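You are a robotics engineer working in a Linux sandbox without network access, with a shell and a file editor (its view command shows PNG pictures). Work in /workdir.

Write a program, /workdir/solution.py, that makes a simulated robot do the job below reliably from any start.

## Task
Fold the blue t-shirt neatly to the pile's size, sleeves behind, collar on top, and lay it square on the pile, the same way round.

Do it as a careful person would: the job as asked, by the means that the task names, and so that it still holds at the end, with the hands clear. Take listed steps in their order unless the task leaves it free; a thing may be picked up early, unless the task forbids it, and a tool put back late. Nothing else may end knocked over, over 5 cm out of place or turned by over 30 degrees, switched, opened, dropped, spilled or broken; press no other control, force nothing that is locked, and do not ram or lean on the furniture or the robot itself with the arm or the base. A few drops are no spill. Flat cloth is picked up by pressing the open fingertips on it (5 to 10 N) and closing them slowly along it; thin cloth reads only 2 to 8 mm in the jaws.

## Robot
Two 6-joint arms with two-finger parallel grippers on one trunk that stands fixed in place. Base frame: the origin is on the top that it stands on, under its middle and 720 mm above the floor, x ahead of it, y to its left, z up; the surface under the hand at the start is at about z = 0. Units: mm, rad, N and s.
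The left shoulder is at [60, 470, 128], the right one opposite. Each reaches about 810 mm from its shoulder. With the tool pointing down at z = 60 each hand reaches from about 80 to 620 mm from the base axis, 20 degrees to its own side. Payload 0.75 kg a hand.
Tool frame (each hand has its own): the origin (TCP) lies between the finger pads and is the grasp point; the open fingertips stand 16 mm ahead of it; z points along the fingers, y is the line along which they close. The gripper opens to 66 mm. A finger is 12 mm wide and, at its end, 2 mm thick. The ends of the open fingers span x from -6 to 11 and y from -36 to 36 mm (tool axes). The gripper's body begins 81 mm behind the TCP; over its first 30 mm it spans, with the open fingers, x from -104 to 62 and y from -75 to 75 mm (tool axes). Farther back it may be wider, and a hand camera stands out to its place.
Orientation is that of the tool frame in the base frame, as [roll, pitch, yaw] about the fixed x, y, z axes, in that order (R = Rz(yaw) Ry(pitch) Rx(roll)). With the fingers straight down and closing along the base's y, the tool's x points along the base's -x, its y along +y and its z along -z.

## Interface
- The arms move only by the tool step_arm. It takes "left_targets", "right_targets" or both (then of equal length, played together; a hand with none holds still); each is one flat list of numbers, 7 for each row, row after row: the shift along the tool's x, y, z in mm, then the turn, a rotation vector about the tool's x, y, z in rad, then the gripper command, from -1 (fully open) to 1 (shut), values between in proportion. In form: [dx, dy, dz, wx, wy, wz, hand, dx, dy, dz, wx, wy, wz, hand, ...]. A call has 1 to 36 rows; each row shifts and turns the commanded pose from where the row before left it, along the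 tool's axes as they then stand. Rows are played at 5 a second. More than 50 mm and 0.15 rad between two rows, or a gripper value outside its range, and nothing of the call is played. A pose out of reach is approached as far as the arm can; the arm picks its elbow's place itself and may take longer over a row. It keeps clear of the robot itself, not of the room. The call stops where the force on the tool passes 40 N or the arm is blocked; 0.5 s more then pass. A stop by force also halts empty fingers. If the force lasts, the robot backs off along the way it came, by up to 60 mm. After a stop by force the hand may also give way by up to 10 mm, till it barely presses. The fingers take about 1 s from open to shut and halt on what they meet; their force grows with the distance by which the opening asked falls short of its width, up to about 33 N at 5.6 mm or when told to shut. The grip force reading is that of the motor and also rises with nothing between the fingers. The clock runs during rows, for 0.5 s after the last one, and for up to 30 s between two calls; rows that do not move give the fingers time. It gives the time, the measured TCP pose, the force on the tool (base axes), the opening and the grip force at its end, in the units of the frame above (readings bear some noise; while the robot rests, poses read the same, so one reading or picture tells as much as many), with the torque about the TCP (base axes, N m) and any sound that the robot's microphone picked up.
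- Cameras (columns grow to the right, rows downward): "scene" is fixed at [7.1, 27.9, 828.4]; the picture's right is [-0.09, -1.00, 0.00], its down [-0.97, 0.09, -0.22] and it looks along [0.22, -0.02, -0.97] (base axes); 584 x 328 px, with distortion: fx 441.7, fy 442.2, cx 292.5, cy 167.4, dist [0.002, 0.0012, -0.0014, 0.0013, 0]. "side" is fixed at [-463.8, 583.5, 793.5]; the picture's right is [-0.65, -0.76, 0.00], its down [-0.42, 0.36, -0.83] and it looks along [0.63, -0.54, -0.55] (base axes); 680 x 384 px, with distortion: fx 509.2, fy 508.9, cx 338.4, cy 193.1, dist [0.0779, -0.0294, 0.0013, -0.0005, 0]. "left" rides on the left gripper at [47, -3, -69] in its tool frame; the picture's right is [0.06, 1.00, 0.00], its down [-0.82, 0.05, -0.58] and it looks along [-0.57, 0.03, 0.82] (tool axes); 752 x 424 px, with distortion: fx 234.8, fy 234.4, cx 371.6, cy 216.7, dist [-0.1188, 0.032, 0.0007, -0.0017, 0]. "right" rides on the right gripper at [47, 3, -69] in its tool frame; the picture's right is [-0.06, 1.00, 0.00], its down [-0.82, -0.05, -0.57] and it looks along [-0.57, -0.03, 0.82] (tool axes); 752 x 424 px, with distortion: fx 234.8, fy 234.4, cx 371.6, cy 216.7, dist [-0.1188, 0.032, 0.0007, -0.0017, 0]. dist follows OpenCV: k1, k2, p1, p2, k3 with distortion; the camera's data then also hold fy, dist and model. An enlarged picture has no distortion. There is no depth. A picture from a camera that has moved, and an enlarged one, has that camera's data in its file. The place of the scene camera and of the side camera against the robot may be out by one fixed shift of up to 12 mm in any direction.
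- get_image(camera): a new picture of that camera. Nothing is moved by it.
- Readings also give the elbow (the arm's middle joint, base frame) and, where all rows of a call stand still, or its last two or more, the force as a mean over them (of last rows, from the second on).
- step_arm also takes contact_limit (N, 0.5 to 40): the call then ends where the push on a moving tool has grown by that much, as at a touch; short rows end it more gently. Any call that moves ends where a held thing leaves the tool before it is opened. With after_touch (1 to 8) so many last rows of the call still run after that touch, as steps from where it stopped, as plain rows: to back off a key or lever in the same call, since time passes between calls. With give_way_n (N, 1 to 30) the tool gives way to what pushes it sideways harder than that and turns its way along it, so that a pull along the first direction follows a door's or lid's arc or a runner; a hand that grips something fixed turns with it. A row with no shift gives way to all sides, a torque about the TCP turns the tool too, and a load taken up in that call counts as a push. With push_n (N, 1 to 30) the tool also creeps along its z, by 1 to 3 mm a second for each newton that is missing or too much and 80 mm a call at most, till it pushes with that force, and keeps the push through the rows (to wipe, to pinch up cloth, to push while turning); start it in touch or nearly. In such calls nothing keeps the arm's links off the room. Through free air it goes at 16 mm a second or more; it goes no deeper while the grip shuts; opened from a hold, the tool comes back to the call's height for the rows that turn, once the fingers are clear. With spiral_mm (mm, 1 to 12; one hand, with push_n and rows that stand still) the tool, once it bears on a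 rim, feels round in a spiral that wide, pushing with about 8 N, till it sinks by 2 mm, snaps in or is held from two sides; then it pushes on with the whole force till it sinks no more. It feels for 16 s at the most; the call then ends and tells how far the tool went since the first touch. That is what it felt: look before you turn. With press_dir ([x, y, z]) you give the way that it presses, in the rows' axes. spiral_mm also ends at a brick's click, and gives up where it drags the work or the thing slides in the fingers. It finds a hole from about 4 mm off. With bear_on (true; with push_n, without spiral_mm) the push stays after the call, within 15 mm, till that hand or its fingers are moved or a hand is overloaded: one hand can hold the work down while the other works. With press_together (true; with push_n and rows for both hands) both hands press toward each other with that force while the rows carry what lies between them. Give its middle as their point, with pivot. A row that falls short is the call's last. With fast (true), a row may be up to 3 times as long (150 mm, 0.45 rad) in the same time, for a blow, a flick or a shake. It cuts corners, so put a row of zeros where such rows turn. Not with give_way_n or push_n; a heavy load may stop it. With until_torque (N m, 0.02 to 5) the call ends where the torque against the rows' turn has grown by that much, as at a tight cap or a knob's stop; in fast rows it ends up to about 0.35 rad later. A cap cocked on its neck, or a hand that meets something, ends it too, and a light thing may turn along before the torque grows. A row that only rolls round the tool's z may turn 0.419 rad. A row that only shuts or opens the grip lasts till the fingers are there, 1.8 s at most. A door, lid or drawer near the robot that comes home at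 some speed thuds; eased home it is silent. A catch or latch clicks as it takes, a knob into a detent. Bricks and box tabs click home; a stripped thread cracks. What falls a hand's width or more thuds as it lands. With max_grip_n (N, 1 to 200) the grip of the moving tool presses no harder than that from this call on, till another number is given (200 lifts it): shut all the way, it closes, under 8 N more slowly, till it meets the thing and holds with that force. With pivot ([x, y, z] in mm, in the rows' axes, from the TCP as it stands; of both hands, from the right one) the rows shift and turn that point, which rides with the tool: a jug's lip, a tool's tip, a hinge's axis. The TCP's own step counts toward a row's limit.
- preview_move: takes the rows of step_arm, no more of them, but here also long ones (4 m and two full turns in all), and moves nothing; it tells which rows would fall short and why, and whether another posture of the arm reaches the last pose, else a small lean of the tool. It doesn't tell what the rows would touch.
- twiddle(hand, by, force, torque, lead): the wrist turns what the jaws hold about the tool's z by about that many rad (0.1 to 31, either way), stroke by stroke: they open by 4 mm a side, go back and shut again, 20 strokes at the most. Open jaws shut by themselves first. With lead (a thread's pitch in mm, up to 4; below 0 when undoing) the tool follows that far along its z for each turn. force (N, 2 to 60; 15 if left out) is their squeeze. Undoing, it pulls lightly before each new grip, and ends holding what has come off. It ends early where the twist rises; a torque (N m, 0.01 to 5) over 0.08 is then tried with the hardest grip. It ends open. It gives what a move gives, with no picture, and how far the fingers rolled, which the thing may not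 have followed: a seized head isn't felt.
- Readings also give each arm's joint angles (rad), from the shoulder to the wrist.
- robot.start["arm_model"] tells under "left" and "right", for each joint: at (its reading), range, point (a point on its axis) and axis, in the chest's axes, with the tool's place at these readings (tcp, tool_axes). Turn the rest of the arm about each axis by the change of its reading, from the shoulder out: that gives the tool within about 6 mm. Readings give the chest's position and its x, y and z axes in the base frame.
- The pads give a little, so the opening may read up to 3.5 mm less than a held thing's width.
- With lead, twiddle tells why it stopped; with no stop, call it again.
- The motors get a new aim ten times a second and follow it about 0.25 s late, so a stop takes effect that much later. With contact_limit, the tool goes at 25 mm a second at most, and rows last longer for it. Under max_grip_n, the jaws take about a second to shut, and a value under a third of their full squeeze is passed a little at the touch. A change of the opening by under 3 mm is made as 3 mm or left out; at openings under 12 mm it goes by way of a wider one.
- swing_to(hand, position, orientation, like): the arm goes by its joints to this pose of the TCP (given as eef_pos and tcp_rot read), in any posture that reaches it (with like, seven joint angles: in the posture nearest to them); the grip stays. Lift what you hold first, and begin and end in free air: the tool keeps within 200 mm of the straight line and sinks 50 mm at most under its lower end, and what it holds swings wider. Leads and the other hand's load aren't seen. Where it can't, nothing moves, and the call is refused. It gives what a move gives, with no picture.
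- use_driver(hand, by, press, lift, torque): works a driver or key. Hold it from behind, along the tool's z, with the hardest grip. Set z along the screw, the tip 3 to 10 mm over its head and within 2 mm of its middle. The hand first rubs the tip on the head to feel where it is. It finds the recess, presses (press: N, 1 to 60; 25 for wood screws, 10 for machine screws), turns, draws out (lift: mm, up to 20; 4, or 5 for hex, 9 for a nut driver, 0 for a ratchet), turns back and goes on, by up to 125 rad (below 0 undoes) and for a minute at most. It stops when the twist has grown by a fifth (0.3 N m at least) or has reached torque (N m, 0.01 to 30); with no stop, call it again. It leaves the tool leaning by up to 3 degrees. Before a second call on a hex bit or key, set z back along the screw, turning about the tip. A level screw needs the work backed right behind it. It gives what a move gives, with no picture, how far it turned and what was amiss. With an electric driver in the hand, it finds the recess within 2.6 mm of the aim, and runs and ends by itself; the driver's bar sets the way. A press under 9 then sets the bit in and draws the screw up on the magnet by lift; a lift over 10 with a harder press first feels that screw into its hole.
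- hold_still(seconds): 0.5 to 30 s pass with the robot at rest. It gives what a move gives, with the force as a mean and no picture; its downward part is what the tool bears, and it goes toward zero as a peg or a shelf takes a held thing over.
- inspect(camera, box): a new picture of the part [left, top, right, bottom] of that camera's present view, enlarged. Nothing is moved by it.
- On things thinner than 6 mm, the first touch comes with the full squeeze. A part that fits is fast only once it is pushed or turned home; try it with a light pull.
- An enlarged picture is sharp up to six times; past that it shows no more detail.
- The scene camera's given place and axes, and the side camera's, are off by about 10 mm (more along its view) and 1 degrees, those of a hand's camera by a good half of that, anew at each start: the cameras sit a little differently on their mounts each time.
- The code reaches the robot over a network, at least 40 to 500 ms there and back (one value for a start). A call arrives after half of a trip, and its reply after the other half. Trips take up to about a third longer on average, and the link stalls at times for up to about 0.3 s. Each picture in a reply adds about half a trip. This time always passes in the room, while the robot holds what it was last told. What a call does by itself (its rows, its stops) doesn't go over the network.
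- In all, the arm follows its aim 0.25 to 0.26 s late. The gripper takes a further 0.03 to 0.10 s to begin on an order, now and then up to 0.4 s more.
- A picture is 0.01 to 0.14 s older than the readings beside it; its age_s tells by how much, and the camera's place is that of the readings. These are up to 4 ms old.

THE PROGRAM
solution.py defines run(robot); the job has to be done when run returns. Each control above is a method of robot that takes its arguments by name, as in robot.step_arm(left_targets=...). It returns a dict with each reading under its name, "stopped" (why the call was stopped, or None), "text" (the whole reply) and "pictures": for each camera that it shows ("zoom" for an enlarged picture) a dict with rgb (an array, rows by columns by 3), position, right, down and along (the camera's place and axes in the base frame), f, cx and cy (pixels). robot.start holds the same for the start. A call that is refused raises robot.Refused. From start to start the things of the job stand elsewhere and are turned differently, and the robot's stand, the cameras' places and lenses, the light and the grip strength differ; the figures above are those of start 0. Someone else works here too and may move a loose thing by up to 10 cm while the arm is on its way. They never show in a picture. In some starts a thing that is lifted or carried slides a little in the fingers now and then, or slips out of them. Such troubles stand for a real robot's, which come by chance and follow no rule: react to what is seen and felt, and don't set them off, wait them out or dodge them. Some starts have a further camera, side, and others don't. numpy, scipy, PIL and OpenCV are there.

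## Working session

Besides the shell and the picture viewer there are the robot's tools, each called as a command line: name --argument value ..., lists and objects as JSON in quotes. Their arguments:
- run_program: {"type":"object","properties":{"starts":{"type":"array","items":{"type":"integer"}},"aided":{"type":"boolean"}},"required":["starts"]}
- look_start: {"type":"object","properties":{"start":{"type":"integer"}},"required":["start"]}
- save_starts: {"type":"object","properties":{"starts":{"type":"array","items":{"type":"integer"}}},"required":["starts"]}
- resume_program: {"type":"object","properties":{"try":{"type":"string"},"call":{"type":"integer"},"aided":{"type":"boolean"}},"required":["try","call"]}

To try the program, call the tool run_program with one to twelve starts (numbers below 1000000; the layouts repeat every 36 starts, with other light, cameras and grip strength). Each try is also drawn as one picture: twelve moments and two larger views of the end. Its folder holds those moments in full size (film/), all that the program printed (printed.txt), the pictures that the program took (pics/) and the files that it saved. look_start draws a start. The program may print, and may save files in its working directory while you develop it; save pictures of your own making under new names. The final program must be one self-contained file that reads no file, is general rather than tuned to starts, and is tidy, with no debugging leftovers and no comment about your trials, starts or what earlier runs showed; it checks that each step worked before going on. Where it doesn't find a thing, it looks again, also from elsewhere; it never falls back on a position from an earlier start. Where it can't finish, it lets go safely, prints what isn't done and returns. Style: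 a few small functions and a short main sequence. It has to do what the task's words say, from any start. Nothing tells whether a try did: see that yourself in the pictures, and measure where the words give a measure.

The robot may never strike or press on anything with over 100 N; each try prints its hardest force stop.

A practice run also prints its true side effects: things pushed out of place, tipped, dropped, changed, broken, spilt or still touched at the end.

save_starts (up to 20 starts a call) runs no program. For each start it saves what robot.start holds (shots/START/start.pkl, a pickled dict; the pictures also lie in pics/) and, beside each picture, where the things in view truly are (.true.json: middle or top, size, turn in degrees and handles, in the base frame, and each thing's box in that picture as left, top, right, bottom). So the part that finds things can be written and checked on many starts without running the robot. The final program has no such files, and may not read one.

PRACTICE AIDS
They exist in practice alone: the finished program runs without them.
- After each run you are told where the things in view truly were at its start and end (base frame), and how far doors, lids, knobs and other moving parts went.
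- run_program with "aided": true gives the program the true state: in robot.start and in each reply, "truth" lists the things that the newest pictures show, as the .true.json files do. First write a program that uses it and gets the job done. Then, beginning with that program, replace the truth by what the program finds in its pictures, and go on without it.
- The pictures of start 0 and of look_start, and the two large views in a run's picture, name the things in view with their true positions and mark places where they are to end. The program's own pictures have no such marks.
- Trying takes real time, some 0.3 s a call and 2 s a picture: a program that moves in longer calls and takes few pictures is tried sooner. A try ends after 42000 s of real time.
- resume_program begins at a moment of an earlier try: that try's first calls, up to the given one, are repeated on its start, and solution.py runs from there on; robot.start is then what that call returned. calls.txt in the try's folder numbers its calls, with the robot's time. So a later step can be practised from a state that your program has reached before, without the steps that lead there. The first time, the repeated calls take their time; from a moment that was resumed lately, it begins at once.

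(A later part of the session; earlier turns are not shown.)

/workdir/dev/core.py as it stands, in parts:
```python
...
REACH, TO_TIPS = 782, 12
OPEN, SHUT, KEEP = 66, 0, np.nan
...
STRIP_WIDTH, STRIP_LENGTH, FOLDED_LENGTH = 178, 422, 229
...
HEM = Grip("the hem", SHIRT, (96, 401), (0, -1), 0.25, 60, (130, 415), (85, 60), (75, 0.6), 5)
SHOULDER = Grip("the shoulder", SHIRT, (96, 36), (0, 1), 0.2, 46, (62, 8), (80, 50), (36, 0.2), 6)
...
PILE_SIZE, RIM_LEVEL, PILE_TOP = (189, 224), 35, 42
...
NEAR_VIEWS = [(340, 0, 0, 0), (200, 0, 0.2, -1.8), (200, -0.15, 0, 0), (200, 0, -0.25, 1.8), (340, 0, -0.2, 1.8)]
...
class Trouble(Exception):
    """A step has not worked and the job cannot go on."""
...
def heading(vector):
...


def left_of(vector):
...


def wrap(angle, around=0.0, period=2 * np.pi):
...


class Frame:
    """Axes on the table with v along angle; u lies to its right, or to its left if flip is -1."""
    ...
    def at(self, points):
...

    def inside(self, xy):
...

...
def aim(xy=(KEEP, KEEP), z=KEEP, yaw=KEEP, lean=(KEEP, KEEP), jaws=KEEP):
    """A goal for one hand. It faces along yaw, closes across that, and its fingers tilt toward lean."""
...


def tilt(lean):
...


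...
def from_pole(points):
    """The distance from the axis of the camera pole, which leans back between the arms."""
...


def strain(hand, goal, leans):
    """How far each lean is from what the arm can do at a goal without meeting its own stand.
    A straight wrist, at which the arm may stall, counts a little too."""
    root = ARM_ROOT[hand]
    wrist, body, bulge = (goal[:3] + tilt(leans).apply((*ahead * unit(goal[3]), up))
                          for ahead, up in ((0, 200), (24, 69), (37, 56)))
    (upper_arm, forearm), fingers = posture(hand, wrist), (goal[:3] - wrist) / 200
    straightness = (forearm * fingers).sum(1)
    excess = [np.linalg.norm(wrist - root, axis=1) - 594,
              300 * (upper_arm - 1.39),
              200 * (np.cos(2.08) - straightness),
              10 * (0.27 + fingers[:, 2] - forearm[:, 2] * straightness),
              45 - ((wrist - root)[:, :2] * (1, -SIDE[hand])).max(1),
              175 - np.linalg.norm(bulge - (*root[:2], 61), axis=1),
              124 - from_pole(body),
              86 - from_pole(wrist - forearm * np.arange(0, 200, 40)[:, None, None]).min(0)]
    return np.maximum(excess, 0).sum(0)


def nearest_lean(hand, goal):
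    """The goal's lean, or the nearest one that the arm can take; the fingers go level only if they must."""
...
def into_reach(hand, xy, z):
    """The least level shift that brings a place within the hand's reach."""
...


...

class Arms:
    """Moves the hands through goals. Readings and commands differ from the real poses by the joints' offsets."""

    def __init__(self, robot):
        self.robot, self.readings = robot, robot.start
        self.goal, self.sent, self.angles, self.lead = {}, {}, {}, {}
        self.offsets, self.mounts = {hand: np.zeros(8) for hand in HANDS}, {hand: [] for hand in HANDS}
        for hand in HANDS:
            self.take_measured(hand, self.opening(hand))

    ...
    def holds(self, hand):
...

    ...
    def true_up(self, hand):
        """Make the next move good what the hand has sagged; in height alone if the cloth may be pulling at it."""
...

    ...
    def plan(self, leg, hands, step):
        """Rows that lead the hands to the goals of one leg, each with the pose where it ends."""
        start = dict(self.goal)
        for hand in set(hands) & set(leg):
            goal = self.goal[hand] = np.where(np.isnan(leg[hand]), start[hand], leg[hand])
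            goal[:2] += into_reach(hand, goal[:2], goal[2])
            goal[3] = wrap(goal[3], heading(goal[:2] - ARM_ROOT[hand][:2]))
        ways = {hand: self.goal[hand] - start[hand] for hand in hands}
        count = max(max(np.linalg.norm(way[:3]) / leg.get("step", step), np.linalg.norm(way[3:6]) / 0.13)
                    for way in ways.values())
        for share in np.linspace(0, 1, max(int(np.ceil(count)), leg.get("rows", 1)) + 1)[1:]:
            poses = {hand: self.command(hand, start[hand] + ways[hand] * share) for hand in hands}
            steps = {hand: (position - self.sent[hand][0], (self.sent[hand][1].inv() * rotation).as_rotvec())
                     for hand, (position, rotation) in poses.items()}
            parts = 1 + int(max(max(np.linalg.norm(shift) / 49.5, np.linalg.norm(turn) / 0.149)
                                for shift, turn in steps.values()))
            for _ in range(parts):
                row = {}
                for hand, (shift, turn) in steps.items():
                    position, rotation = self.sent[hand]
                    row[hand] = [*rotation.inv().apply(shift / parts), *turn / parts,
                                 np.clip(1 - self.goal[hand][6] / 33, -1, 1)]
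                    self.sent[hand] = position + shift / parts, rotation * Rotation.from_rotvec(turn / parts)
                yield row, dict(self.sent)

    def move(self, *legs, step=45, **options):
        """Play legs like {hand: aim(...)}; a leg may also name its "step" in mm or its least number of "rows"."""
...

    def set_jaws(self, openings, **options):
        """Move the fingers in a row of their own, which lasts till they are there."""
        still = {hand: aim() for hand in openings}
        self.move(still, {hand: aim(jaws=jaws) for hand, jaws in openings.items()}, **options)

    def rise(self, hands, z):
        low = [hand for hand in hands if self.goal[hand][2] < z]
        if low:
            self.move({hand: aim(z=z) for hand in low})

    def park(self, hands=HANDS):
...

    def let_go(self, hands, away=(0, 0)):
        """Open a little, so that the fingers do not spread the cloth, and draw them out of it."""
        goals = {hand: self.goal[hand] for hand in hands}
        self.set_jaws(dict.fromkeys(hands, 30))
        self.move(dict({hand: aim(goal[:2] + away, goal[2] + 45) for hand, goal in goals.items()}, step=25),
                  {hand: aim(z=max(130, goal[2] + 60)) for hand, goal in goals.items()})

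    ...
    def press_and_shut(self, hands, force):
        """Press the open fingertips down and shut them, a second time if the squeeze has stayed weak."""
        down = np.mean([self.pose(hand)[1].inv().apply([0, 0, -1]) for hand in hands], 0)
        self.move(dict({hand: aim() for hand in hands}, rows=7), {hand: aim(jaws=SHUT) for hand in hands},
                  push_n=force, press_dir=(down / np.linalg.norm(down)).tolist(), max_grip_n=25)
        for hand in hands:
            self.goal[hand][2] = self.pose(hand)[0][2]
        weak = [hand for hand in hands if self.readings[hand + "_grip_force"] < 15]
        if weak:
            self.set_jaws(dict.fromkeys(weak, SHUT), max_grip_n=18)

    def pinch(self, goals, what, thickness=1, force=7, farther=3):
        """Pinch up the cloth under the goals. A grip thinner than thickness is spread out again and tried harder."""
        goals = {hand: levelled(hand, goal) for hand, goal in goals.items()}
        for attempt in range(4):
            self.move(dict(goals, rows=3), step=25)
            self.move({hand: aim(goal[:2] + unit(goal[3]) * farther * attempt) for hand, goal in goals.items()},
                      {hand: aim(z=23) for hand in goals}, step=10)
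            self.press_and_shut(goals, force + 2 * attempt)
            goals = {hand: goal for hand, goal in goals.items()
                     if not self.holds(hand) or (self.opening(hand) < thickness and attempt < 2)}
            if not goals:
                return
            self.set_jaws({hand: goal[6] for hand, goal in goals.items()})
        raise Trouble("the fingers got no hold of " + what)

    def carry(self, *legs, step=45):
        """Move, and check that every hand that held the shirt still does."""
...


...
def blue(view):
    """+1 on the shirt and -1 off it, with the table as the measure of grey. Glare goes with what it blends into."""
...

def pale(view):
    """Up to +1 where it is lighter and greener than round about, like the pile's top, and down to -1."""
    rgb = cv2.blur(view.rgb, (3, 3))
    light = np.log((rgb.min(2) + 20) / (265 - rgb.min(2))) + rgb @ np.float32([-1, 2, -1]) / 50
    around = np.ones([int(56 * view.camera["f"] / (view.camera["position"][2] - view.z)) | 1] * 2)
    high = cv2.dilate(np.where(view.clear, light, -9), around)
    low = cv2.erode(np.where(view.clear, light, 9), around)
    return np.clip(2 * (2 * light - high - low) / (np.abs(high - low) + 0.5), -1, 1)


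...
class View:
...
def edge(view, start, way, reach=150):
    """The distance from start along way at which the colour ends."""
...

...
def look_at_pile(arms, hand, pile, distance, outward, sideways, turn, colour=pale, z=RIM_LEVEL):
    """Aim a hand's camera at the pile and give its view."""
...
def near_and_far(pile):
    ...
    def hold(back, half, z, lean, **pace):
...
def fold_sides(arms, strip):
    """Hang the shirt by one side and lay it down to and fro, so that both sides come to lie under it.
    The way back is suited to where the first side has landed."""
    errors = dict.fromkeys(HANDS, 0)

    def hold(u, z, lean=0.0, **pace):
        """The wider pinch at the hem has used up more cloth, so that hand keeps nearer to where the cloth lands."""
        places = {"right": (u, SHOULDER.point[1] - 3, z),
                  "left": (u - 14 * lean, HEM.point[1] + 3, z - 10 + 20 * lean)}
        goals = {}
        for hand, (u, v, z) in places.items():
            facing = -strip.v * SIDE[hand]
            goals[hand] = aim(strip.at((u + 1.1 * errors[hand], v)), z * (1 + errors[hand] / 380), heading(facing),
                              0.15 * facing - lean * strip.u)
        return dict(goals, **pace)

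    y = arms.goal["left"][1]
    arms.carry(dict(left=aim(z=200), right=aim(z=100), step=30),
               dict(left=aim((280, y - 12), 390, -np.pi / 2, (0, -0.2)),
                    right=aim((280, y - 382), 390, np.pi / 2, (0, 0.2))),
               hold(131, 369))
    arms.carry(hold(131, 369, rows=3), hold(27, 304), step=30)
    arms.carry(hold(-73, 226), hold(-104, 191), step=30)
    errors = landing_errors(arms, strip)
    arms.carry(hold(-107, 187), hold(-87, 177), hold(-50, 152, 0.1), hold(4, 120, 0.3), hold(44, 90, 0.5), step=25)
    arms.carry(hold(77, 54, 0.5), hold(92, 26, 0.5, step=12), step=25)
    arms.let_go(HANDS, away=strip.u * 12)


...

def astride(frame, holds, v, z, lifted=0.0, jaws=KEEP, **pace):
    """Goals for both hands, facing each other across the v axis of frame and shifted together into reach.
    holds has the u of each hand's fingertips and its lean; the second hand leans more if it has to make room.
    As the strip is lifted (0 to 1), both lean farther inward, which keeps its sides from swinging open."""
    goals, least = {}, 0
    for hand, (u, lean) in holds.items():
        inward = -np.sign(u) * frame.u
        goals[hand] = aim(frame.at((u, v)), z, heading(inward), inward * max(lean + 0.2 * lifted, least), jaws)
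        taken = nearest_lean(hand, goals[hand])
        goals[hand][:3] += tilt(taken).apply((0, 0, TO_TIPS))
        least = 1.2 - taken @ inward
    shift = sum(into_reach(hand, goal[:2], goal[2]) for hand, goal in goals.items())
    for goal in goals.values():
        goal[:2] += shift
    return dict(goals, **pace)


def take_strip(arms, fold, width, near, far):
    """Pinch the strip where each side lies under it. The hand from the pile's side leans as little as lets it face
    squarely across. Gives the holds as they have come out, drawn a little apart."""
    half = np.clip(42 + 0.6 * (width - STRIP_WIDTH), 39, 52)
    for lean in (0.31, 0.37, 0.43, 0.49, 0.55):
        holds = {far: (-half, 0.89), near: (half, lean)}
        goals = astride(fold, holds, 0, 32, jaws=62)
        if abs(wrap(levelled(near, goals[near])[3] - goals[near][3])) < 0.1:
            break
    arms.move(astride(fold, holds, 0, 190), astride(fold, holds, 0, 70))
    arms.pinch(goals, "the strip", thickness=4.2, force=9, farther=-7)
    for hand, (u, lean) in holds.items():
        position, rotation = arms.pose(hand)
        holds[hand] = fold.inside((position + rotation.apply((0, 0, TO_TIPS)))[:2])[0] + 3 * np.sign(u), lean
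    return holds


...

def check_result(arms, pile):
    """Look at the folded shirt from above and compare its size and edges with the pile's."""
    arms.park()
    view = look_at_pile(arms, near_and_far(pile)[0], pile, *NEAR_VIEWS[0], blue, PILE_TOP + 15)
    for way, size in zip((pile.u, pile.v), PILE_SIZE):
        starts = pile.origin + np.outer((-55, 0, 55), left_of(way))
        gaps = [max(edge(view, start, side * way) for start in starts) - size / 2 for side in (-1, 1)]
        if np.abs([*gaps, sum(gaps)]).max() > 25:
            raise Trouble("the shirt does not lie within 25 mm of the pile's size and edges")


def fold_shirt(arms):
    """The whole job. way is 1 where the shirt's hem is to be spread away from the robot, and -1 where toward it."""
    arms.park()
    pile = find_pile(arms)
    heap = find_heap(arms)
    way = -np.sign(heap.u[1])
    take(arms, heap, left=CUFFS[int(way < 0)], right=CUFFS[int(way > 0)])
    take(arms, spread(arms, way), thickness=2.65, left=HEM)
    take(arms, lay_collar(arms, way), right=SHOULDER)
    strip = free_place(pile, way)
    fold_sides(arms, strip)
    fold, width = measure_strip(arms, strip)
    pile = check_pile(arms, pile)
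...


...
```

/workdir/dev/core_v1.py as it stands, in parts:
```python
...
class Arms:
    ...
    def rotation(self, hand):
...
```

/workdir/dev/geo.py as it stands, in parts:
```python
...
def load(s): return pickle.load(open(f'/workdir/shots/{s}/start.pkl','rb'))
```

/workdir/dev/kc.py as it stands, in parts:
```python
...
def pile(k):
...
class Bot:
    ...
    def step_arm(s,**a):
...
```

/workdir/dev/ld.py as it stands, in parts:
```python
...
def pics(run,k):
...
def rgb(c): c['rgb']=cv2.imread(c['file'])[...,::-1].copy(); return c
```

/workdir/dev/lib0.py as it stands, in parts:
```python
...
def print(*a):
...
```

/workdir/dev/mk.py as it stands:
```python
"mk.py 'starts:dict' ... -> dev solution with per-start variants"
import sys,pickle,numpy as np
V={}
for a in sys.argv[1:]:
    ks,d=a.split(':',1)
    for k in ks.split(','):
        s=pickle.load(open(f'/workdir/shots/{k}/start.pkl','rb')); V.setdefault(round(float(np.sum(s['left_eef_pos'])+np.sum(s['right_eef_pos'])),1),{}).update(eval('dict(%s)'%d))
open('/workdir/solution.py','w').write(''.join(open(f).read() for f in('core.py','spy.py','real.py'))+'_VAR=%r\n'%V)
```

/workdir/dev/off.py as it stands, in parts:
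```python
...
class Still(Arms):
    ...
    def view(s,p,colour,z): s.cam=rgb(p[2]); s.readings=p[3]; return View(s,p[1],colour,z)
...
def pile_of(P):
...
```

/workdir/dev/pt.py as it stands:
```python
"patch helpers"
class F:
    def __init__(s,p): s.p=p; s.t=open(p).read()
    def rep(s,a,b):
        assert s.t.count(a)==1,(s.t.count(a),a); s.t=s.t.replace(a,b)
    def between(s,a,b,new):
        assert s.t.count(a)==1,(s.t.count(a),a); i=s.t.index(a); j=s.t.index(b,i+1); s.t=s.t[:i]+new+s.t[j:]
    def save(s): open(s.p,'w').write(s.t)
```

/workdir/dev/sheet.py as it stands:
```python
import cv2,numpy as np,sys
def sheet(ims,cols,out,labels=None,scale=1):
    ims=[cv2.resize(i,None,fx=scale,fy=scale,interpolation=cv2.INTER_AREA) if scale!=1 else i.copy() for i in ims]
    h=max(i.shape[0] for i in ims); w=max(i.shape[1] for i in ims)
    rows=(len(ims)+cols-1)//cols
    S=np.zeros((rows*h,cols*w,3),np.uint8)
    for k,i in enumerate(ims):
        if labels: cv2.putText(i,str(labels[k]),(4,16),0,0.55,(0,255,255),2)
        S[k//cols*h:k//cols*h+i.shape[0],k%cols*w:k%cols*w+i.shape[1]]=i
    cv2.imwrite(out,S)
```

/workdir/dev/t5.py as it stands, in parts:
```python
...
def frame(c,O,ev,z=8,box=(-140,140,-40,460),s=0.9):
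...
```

View /workdir/view/a.png

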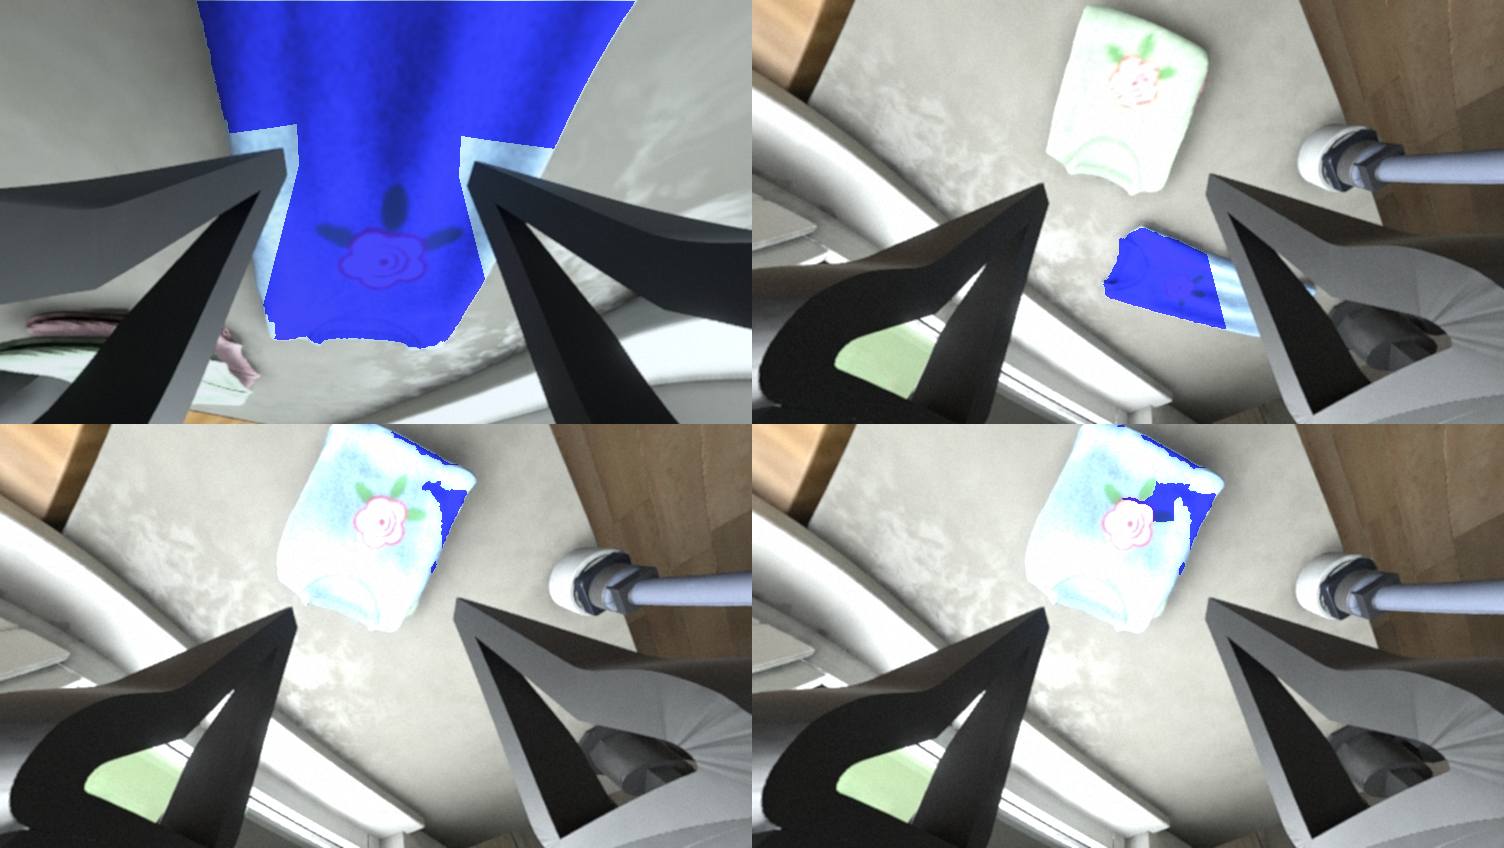

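```bash
cd /workdir/dev; cat > p13.py <<'EOF'
from pt import F
f=F('core.py')
f.rep("124 - from_pole(body)","130 - from_pole(body)")
f.rep("86 - from_pole(wrist","93 - from_pole(wrist")
f.rep('''class Arms:
    """Moves''','''def jaw_command(opening):
    return float(np.clip(1 - 2 * opening / OPEN, -1, 1))


class Arms:
    """Moves''')
f.rep('''                    row[hand] = [*rotation.inv().apply(shift / parts), *turn / parts,
                                 np.clip(1 - self.goal[hand][6] / 33, -1, 1)]
''','''                    row[hand] = [*rotation.inv().apply(shift / parts), *turn / parts, jaw_command(self.goal[hand][6])]
''')
f.between('    def set_jaws(','    def rise(','''    def open_jaws(self, openings):
        """Settle, then open the fingers in a row of their own, which lasts till they are there."""
        self.move({hand: aim() for hand in openings})
        self.readings = self.robot.step_arm(**{hand + "_targets": [0.0] * 6 + [jaw_command(jaws)]
                                               for hand, jaws in openings.items()})
        for hand, jaws in openings.items():
            self.goal[hand][6] = jaws
            self.true_up(hand)

''')
f.rep("self.set_jaws(dict.fromkeys(hands, 30))","self.open_jaws(dict.fromkeys(hands, 30))")
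f.rep("self.set_jaws(dict.fromkeys(weak, SHUT), max_grip_n=18)","self.move(dict({hand: aim() for hand in weak}, rows=2), max_grip_n=18)")
f.rep("self.set_jaws({hand: goal[6]","self.open_jaws({hand: goal[6]")
f.rep("half = np.clip(42 + 0.6 * (width - STRIP_WIDTH), 39, 52)","half = np.clip(44.5 + 0.25 * (width - STRIP_WIDTH), 43, 47)")
f.between("def astride(","def take_strip(",'''def astride(frame, holds, v, z, lifted=0.0, jaws=KEEP, **pace):
    """Goals for both hands, facing each other across the v axis of frame and shifted together into reach.
    holds has the u of each hand's fingertips and its lean; the second hand leans more if it has to make room.
    As the strip is lifted (0 to 1), both lean farther inward, which keeps its sides from swinging open.
    A hand that must lean more than that swings the hanging strip away from itself, so both draw back."""
    goals, least, shift = {}, 0, np.zeros(2)
    for hand, (u, lean) in holds.items():
        inward, lean = -np.sign(u) * frame.u, max(lean + 0.2 * lifted, least)
        goals[hand] = aim(frame.at((u, v)), z, heading(inward), inward * lean, jaws)
        taken = nearest_lean(hand, goals[hand])
        goals[hand][:3] += tilt(taken).apply((0, 0, TO_TIPS))
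        shift -= 42 * lifted * max(taken @ inward - lean, 0) * inward
        least = 1.2 - taken @ inward
    shift += sum(into_reach(hand, goal[:2] + shift, goal[2]) for hand, goal in goals.items())
    for goal in goals.values():
        goal[:2] += shift
    return dict(goals, **pace)


''')
f.rep('''    def hold(u, z, lean=0.0, **pace):
        """The wider pinch at the hem has used up more cloth, so that hand keeps nearer to where the cloth lands."""
        places = {"right": (u, SHOULDER.point[1] - 3, z),
                  "left": (u - 14 * lean, HEM.point[1] + 3, z - 10 + 20 * lean)}
''','''    def hold(u, z, lean=0.0, dip=0.0, **pace):
        """The wider pinch at the hem has used up more cloth, so that hand keeps nearer to where the cloth lands."""
        places = {"right": (u, SHOULDER.point[1] - 3, z),
                  "left": (u - 14 * lean, HEM.point[1] + 3, z - 10 + 20 * lean - dip)}
''')
f.rep('''    y = arms.goal["left"][1]
''','''    y, dip = arms.goal["left"][1], 7 * (strip.flip > 0)
''')
f.rep("arms.carry(hold(131, 369, rows=3), hold(27, 304), step=30)","arms.carry(hold(131, 369, dip=dip, rows=3), hold(27, 304, dip=dip), step=30)")
f.rep('''def pale(view):''','''def blue_or_glare(view):
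    return np.where(view.rgb[..., 2] > 0.95 * view.rgb.max(), 1, blue(view))


def pale(view):''')
f.between("def check_result(","def fold_shirt(",'''def misfit(view, pile):
    """By how much the folded shirt's edges and size differ from the pile's at the most."""
    differences = []
    for way, size in zip((pile.u, pile.v), PILE_SIZE):
        starts = pile.origin + np.outer((-55, 0, 55), left_of(way))
        gaps = [max(edge(view, start, side * way) for start in starts) - size / 2 for side in (-1, 1)]
        differences += [*gaps, sum(gaps)]
    return np.abs(differences).max()


def check_result(arms, pile):
    """Look at the folded shirt from above, a second time in case it is overexposed."""
    arms.park()
    for colour in (blue, blue_or_glare):
        if misfit(look_at_pile(arms, near_and_far(pile)[0], pile, *NEAR_VIEWS[0], colour, PILE_TOP + 15), pile) <= 25:
            return
    raise Trouble("the shirt does not lie within 25 mm of the pile's size and edges")


''')
f.save()
EOF
PYTHONPATH=. python3 p13.py && cat > t2.py <<'EOF'
from off import *
for run in ('034','035','036'):
  o=[]
  for d in sorted(glob.glob(f'/workdir/runs/{run}_*')):
    k=d.split('start')[-1]; P=pics(run,k); L=pickle.load(open(d+'/log.pkl','rb')); S=Still(); S.offsets=[e[1] for e in L if e[0]=='offsets'][-1]
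    Q=[p for p in P if 'check_result' in p[0]]
    if not Q: continue
    F=Frame(*[e[1:] for e in L if e[0]=='pile'][-1])
    o.append('%s:%d/%d'%(k,*[misfit(S.view(Q[0],c,57),F) for c in(blue,blue_or_glare)]))
  print(run,*o)
EOF
python3 t2.py; python3 kc.py core.py 0,3,5,9,12,14,16,19,21,23,26,28,30,32,33,34
```

```text
034 111:19/19 123:16/16 127:13/13 129:11/11 132:12/12 137:18/18 140:20/20 141:6/6 149:18/18 154:10/10 178:9/9 216:22/22
035 126:9/9 134:16/16 147:17/17 153:11/11 159:13/13 168:22/22 173:12/12 176:20/20 177:11/11 185:17/17 214:16/16 252:14/14
036 221:12/12 222:20/20 223:8/8 224:224/18 227:11/11 236:12/12 238:18/18 243:31/31 246:38/38 249:15/15 251:9/9
 0 A n 86 | pitch 0.93 roll -0.24  0.52 d 0.06 yaw d 0.17 r 183 far 596 lean 0.47 0.52 | pitch 0.25 roll -1.04  0.27 d 0.24 yaw d 0.05 r 195 far 596 lean 1.05 1.12 | miss 0
 3 A n 81 | pitch 0.93 roll -0.26  0.50 d 0.09 yaw d 0.20 r 102 far 575 lean 0.48 0.52 | pitch 0.36 roll -1.08 -0.26 d 0.29 yaw d 0.06 r 198 far 596 lean 1.08 1.29 | miss 2
 5 B n 97 | pitch 1.01 roll -0.80  0.63 d 0.18 yaw d 0.31 r  43 far 596 lean 0.70 0.76 | pitch 0.42 roll -1.08  0.94 d 0.25 yaw d 0.08 r 194 far 595 lean 0.93 1.10 | miss 0
 9 B n 92 | pitch 0.77 roll -0.64  0.53 d 0.16 yaw d 0.22 r  88 far 596 lean 0.64 0.70 | pitch 0.29 roll -0.45  0.98 d 0.30 yaw d 0.09 r 194 far 574 lean 0.94 1.10 | miss 0
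12 A n 80 | pitch 0.71 roll -0.36  0.38 d 0.08 yaw d 0.17 r 134 far 596 lean 0.46 0.52 | pitch 0.47 roll -1.14 -0.26 d 0.07 yaw d 0.05 r 198 far 596 lean 1.07 1.28 | miss 0
14 A n 84 | pitch 0.96 roll -0.25  0.52 d 0.06 yaw d 0.17 r 103 far 593 lean 0.46 0.52 | pitch 0.30 roll -1.02  0.87 d 0.29 yaw d 0.06 r 198 far 596 lean 0.99 1.11 | miss 0
16 A n 83 | pitch 0.74 roll -0.24  0.46 d 0.08 yaw d 0.18 r 153 far 595 lean 0.48 0.52 | pitch 0.35 roll -1.11 -0.26 d 0.18 yaw d 0.06 r 198 far 596 lean 1.07 1.36 | miss 4
19 A n 85 | pitch 0.76 roll -0.25  0.43 d 0.08 yaw d 0.17 r 131 far 588 lean 0.48 0.52 | pitch 0.20 roll -1.14  0.02 d 0.32 yaw d 0.07 r 198 far 596 lean 1.06 1.38 | miss 16
21 A n 85 | pitch 0.76 roll -0.25  0.44 d 0.08 yaw d 0.17 r 159 far 596 lean 0.48 0.52 | pitch 0.16 roll -1.12 -0.04 d 0.35 yaw d 0.06 r 198 far 596 lean 1.04 1.40 | miss 39
23 A n 80 | pitch 0.75 roll -0.83  0.36 d 0.10 yaw d 0.17 r 109 far 566 lean 0.46 0.52 | pitch 0.39 roll -1.07 -0.26 d 0.15 yaw d 0.05 r 198 far 596 lean 1.03 1.12 | miss 0
26 B n 90 | pitch 0.90 roll -0.78  0.62 d 0.14 yaw d 0.18 r  85 far 596 lean 0.71 0.76 | pitch 0.28 roll -0.44  0.98 d 0.29 yaw d 0.08 r 194 far 574 lean 0.95 1.11 | miss 0
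28 B n 97 | pitch 1.12 roll -0.52  0.47 d 0.07 yaw d 0.16 r 135 far 596 lean 0.47 0.52 | pitch 0.35 roll -0.79  1.01 d 0.22 yaw d 0.06 r 196 far 595 lean 1.08 1.31 | miss 0
30 B n 96 | pitch 1.06 roll -0.55  0.50 d 0.07 yaw d 0.16 r  96 far 596 lean 0.46 0.52 | pitch 0.34 roll -0.92  0.98 d 0.24 yaw d 0.07 r 195 far 595 lean 1.08 1.29 | miss 0
32 B n 92 | pitch 0.81 roll -0.76  0.62 d 0.21 yaw d 0.27 r  67 far 596 lean 0.70 0.76 | pitch 0.26 roll -0.79  0.97 d 0.31 yaw d 0.09 r 194 far 568 lean 0.99 1.10 | miss 0
33 B n 98 | pitch 0.90 roll -0.46  0.39 d 0.18 yaw d 0.38 r  49 far 596 lean 0.47 0.52 | pitch 0.49 roll -0.99  0.98 d 0.25 yaw d 0.08 r 196 far 596 lean 0.76 1.07 | miss 0
34 A n 84 | pitch 0.75 roll -0.34  0.64 d 0.07 yaw d 0.18 r 163 far 596 lean 0.58 0.64 | pitch 0.27 roll -1.01  0.72 d 0.21 yaw d 0.06 r 195 far 596 lean 0.91 1.10 | miss 0
```

```bash
cd /workdir/dev; python3 pk.py 034 035 036 | sed 's/  */ /g'
```

```text
034 111 A strip [180, 180, 191] widths [167 175 185 191 190 186] extent [ 86 106] 192 ends [102 106] 208
034 123 A strip [175, 175, 177] widths [105 167 177 181 185 186] extent [ 87 108] 195 ends [ 93 115] 208
034 127 A strip [190, 183, 182] widths [184 190 198 206 199 194] extent [ 95 111] 206 ends [116 102] 218
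034 129 A strip [186, 192, 191] widths [184 192 195 199 201 197] extent [108 93] 201 ends [103 116] 219
034 132 A strip [181, 171, 178] widths [169 178 186 194 197 195] extent [ 90 107] 197 ends [107 110] 217
034 137 B strip [174, 179, 185] widths [169 174 183 193 193 177] extent [102 92] 194 ends [106 108] 214
034 140 B strip [178, 166, 186] widths [172 192 205 215 207 169] extent [105 110] 215 ends [103 118] 221
034 141 B strip [150, 162, 182] widths [161 172 180 192 193 188] extent [107 86] 193 ends [102 118] 220
034 149 B strip [176, 170, 190] widths [187 191 192 204 207 201] extent [120 88] 208 ends [103 115] 218
034 154 B strip [158, 162, 173] widths [162 173 184 202 203 199] extent [104 100] 204 ends [104 116] 220
034 178 A strip [185, 179, 191] widths [175 186 192 195 188 184] extent [ 95 101] 196 ends [113 108] 221
034 216 A strip [186, 190, 181] widths [163 196 194 203 205 201] extent [103 113] 216 ends [102 116] 218
035 126 B strip [174, 172, 177] widths [186 185 188 188 189 191] extent [111 85] 196 ends [102 125] 227
035 134 B strip [184, 167, 178] widths [180 191 197 198 201 199] extent [108 97] 205 ends [118 110] 228
035 147 A strip [189, 185, 190] widths [190 196 203 201 196 194] extent [ 97 111] 208 ends [113 110] 223
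035 153 B strip [159, 176, 184] widths [168 175 181 186 184 180] extent [99 89] 188 ends [107 115] 222
035 159 A strip [189, 186, 181] widths [185 195 199 206 199 193] extent [ 97 114] 211 ends [111 113] 224
035 168 A strip [183, 174, 185] widths [179 184 189 192 189 187] extent [93 99] 192 ends [120 108] 228
035 173 B strip [186, 182, 197] widths [183 183 195 194 178 183] extent [112 83] 195 ends [112 108] 220
035 176 B strip [187, 178, 179] widths [181 182 193 209 208 196] extent [103 107] 210 ends [112 118] 230
035 177 B strip [181, 174, 180] widths [173 182 194 202 205 204] extent [111 95] 206 ends [110 117] 227
035 185 B strip [175, 171, 186] widths [183 187 197 203 200 192] extent [121 85] 206 ends [116 112] 228
035 214 A strip [185, 178, 187] widths [181 190 202 203 204 204] extent [105 100] 205 ends [119 109] 228
035 252 A strip [180, 177, 184] widths [178 189 194 199 192 180] extent [ 98 109] 207 ends [115 109] 224
036 221 B strip [174, 168, 172] widths [179 182 190 201 200 195] extent [108 93] 201 ends [113 116] 229
036 222 A strip [181, 173, 183] widths [153 160 167 165 165 165] extent [96 77] 173 ends [114 113] 227
036 223 A strip [184, 167, 178] widths [158 169 178 183 183 184] extent [86 98] 184 ends [119 97] 216
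036 224 A strip [180, 169, 172] widths [ 0 47 0 0 0 0] extent [47 0] 47 ends [0 0] 0
036 227 B strip [193, 193, 192] widths [183 192 199 203 204 197] extent [106 98] 204 ends [115 108] 223
036 230 A strip [185, 181, 195] widths [182 184 194 201 203 201] extent [102 101] 203 ends [104 110] 214
036 236 B strip [184, 169, 189] widths [168 178 192 189 179 154] extent [105 90] 195 ends [132 88] 220
036 238 A strip [188, 178, 176] widths [173 193 208 206 201 191] extent [ 94 116] 210 ends [110 111] 221
036 243 B strip [189, 185, 188] widths [200 199 205 221 202 177] extent [126 97] 223 ends [105 121] 226
036 246 B strip [188, 198, 190] widths [188 201 211 228 228 225] extent [ 94 134] 228 ends [108 110] 218
036 249 B strip [181, 173, 183] widths [183 186 193 203 207 206] extent [110 97] 207 ends [108 120] 228
036 251 A strip [188, 181, 180] widths [179 186 192 200 199 194] extent [ 99 101] 200 ends [111 110] 221
```

```bash
cd /workdir/dev; cat > t3.py <<'EOF'
from off import *
first=1
for run in ('034','035','036'):
  for d in sorted(glob.glob(f'/workdir/runs/{run}_*')):
    k=d.split('start')[-1]; P=pics(run,k); F=pile_of(P[::-1]) or pile_of(P)
    t=[x for p in P if p[4] for x in p[4] if 'blue' in x['name']][-1]
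    if first: print(t); print([x for p in P if p[4] for x in p[4] if 'folded' in x['name']][-1]); first=0
    if not F: continue
    c=F.inside(np.array(t['corners'])[:,:2]); c=c[np.argsort(np.arctan2(c[:,1],c[:,0]))]
    print(run,k,'AB'[int(F.v[0]<0)],'c',F.inside(t['centre'][:2]).round(),np.round(t['size']),'%.0f'%np.degrees(wrap(np.radians(t['yaw']+90)-F.angle,0,np.pi/2)),c.round().astype(int).tolist(),F.inside(t['neck'][:2]).round())
EOF
python3 t3.py | sed 's/  */ /g'
```

```text
{'name': 'blue t-shirt', 'centre': [189.0, -278.0, 57.0], 'corners': [[66.0, -339.0, 67.0], [259.0, -400.0, 39.0], [326.0, -224.0, 64.0], [114.0, -175.0, 68.0]], 'top_z': 84.0, 'own_corners': [[289.0, -253.0, 48.0], [236.0, -343.0, 56.0], [251.0, -297.0, 62.0], [226.0, -283.0, 58.0]], 'lies_open': 0.29, 'neck': [302.0, -302.0, 44.0]}
{'name': 'folded t-shirt', 'centre': [198.0, -277.0, 10.0], 'size': [189.0, 229.0, 21.0], 'yaw': -103.0, 'tilt': 0, 'foot_top_z': [-2.0, 22.0]}Traceback (most recent call last):
  File "/workdir/dev/t3.py", line 10, in <module>
    print(run,k,'AB'[int(F.v[0]<0)],'c',F.inside(t['centre'][:2]).round(),np.round(t['size']),'%.0f'%np.degrees(wrap(np.radians(t['yaw']+90)-F.angle,0,np.pi/2)),c.round().astype(int).tolist(),F.inside(t['neck'][:2]).round())
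                                                                                   ~^^^^^^^^
KeyError: 'size'
```

```bash
cd /workdir/dev; cat > t3.py <<'EOF'
from off import *
R=[]
for run in sys.argv[1:]:
  for d in sorted(glob.glob(f'/workdir/runs/{run}_*')):
    k=d.split('start')[-1]; P=pics(run,k); F=pile_of(P[::-1]) or pile_of(P)
    t=[x for p in P if p[4] for x in p[4] if 'blue' in x['name']][-1]
    if not F: continue
    c=F.inside(np.array(t['corners'])[:,:2]); c=c[np.argsort(np.arctan2(c[:,1],c[:,0]))]
    R.append((int(F.v[0]<0),run,k,int(k)%36,*F.inside(t['centre'][:2]),*c.ravel(),*F.inside(t['neck'][:2])))
for r in sorted(R): print('AB'[r[0]],*r[1:3],'L%2d'%r[3],'c %3d %3d | %4d %4d | %4d %4d | %4d %4d | %4d %4d | neck %3d %3d'%r[4:])
for b in (0,1): print('AB'[b],np.mean([r[4:] for r in R if r[0]==b],0),np.std([r[4:] for r in R if r[0]==b],0))
EOF
python3 t3.py 034 035 036
```

```text
A 034 111 L 3 c   3   1 |  -84  -90 |   85 -108 |  111   91 |  -73  127 | neck   7 117
A 034 123 L15 c   0   0 |  -81  -90 |   68  -99 |  104   92 |  -75  108 | neck  16 117
A 034 127 L19 c  -2  -3 |  -95  -94 |   83 -105 |   99   93 |  -92  112 | neck   0 117
A 034 129 L21 c  -2  -3 |  -92  -95 |   88 -108 |   94  101 |  -91  116 | neck   0 119
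A 034 132 L24 c   1  -1 |  -84  -88 |   76 -109 |  105  103 |  -85  113 | neck   8 119
A 034 178 L34 c   0  -2 |  -87 -105 |   90  -90 |   96  117 |  -66  122 | neck   5 118
A 034 216 L 0 c   0   0 | -100  -87 |   79 -107 |   97  103 |  -72  126 | neck   8 117
A 035 147 L 3 c   4 -10 |  -94  -97 |   92 -114 |  116   86 |  -72  115 | neck  23 113
A 035 159 L15 c   5  -8 |  -86  -96 |   85 -114 |  104   95 |  -89  109 | neck  16 116
A 035 168 L24 c   0 -10 |  -88 -103 |   81 -115 |   94  110 |  -95  101 | neck  -2 114
A 035 214 L34 c  -1  -8 |  -88 -112 |   92 -105 |  107  103 |  -97  103 | neck   7 117
A 035 252 L 0 c   3 -15 |  -95  -99 |   83 -117 |  107   92 |  -71  109 | neck  11 110
A 036 222 L 6 c  -9 -13 |  -69 -114 |   75 -104 |   63  111 |  -83  111 | neck -32 106
A 036 223 L 7 c   5 -13 |  -71 -101 |   86 -108 |   89  102 |  -94   85 | neck   6 110
A 036 224 L 8 c   5 -11 |  -88  -99 |   77 -113 |  106   93 |  -75  111 | neck  13 113
A 036 230 L14 c  -5   2 |  -92  -94 |   94  -86 |   93  115 | -101  114 | neck  -3 120
A 036 238 L22 c   4 -11 |  -78 -110 |   88 -113 |  108   86 |  -86  110 | neck  -5 113
A 036 251 L35 c  -2  -8 |  -87 -107 |   91 -108 |   78  109 |  -99  104 | neck -10 112
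B 034 137 L29 c -10   0 | -101  -82 |   66  -83 |   38  127 | -106   97 | neck  -1 118
B 034 140 L32 c  -6  -3 |  -74 -102 |   95  -88 |   57  124 | -104   98 | neck -21 120
B 034 141 L33 c  -7  -1 |  -87  -93 |   70 -106 |   78  115 | -108   98 | neck   5 118
B 034 149 L 5 c -12  -3 | -110  -97 |   80  -99 |   72  102 | -111   93 | neck  -3 119
B 034 154 L10 c  -1  -3 |  -67 -104 |   77  -96 |   53  131 | -111   89 | neck   2 120
B 035 126 L18 c -14  -5 | -103 -104 |   79 -104 |   53  118 | -111   98 | neck -20 121
B 035 134 L26 c  -3  -9 |  -89 -110 |   84  -98 |   97   93 | -103  101 | neck  -4 115
B 035 153 L 9 c  -2 -13 |  -82 -110 |   86 -102 |   51  127 |  -97   92 | neck   0 112
B 035 173 L29 c -13  -2 | -108  -96 |   71 -105 |   80  120 | -115   95 | neck  -4 120
B 035 176 L32 c  -6 -11 |  -95 -103 |   88 -104 |   88   95 | -104  100 | neck  -6 117
B 035 177 L33 c  -1 -11 |  -75 -111 |   81 -109 |   88   92 | -107   92 | neck -29 111
B 035 185 L 5 c -11 -11 | -100 -112 |   80 -105 |   60  112 | -118   84 | neck  -4 115
B 036 221 L 5 c  -2 -10 |  -90 -103 |   77 -112 |   75  107 | -100  100 | neck   5 118
B 036 227 L11 c  -2 -11 |  -98 -112 |   95 -103 |   93  104 | -106   94 | neck  -9 110
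B 036 236 L20 c  -1 -18 |  -85 -105 |   91 -112 |   61  100 | -108   77 | neck -16  99
B 036 243 L27 c -14 -12 | -119 -116 |   81 -104 |   86   98 | -117   94 | neck  -8 117
B 036 246 L30 c  13 -12 |  -87 -100 |   96 -109 |  120   79 |  -98   80 | neck  27 106
B 036 249 L33 c   0  -7 |  -89  -99 |   88 -113 |   98   95 | -106   96 | neck   6 116
A [   0.6   -6.7  -87.2  -99.4   84.5 -107.5   98.8  100.7  -84.7  111.3    4.   115.4] [ 4.   5.5  7.8  8.   6.8  8.  12.4  9.3 10.8  9.3 12.3  3.8]
B [  -5.6   -8.2  -92.6 -103.7   83.  -103.3   75.3  108.3 -107.7   93.8   -4.5  115.5] [ 6.6  4.9 13.   7.9  8.4  7.8 20.4 14.3  5.8  6.7 12.5  5.7]
```

```bash
cd /workdir/dev; cp core.py core_v13.py; python3 mk.py && python3 fake.py 14 >/dev/null 2>&1; grep -c . /tmp/log.txt; grep "Not done\|CRASH\|WARN\|Error" /tmp/log.txt; python3 fake.py 30 >/dev/null 2>&1; grep "Not done\|CRASH\|WARN\|Error" /tmp/log.txt; awk 'length>120' core.py
```

```text
303
Not done: the shirt does not lie within 25 mm of the pile's size and edges
WARN spread/basel:-42 lay_on_pile/polel:-12 lay_on_pile/baser:-38 lay_on_pile.let_go.open_jaws/baser:-38 lay_on_pile.let_go/baser:-44 check_result.park.rise/baser:-45 check_result.park/polel:-25 check_result.park/baser:-45
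Not done: the shirt does not lie within 25 mm of the pile's size and edges
WARN lay_collar/baser:-11 lay_on_pile/basel:-54
```

```bash
cd /workdir; grep WARN runs/036_start230/log.txt runs/036_start246/log.txt
```

```text
runs/036_start230/log.txt:WARN spread/basel:-42 lay_on_pile/hands:-16 lay_on_pile/polel:-20 lay_on_pile/baser:-18 lay_on_pile.let_go.set_jaws/baser:-18 lay_on_pile.let_go/baser:-22 park.rise/polel:-11 park.rise/baser:-22 park/baser:-24
runs/036_start246/log.txt:WARN lay_collar/baser:-16 lay_on_pile/basel:-65
```

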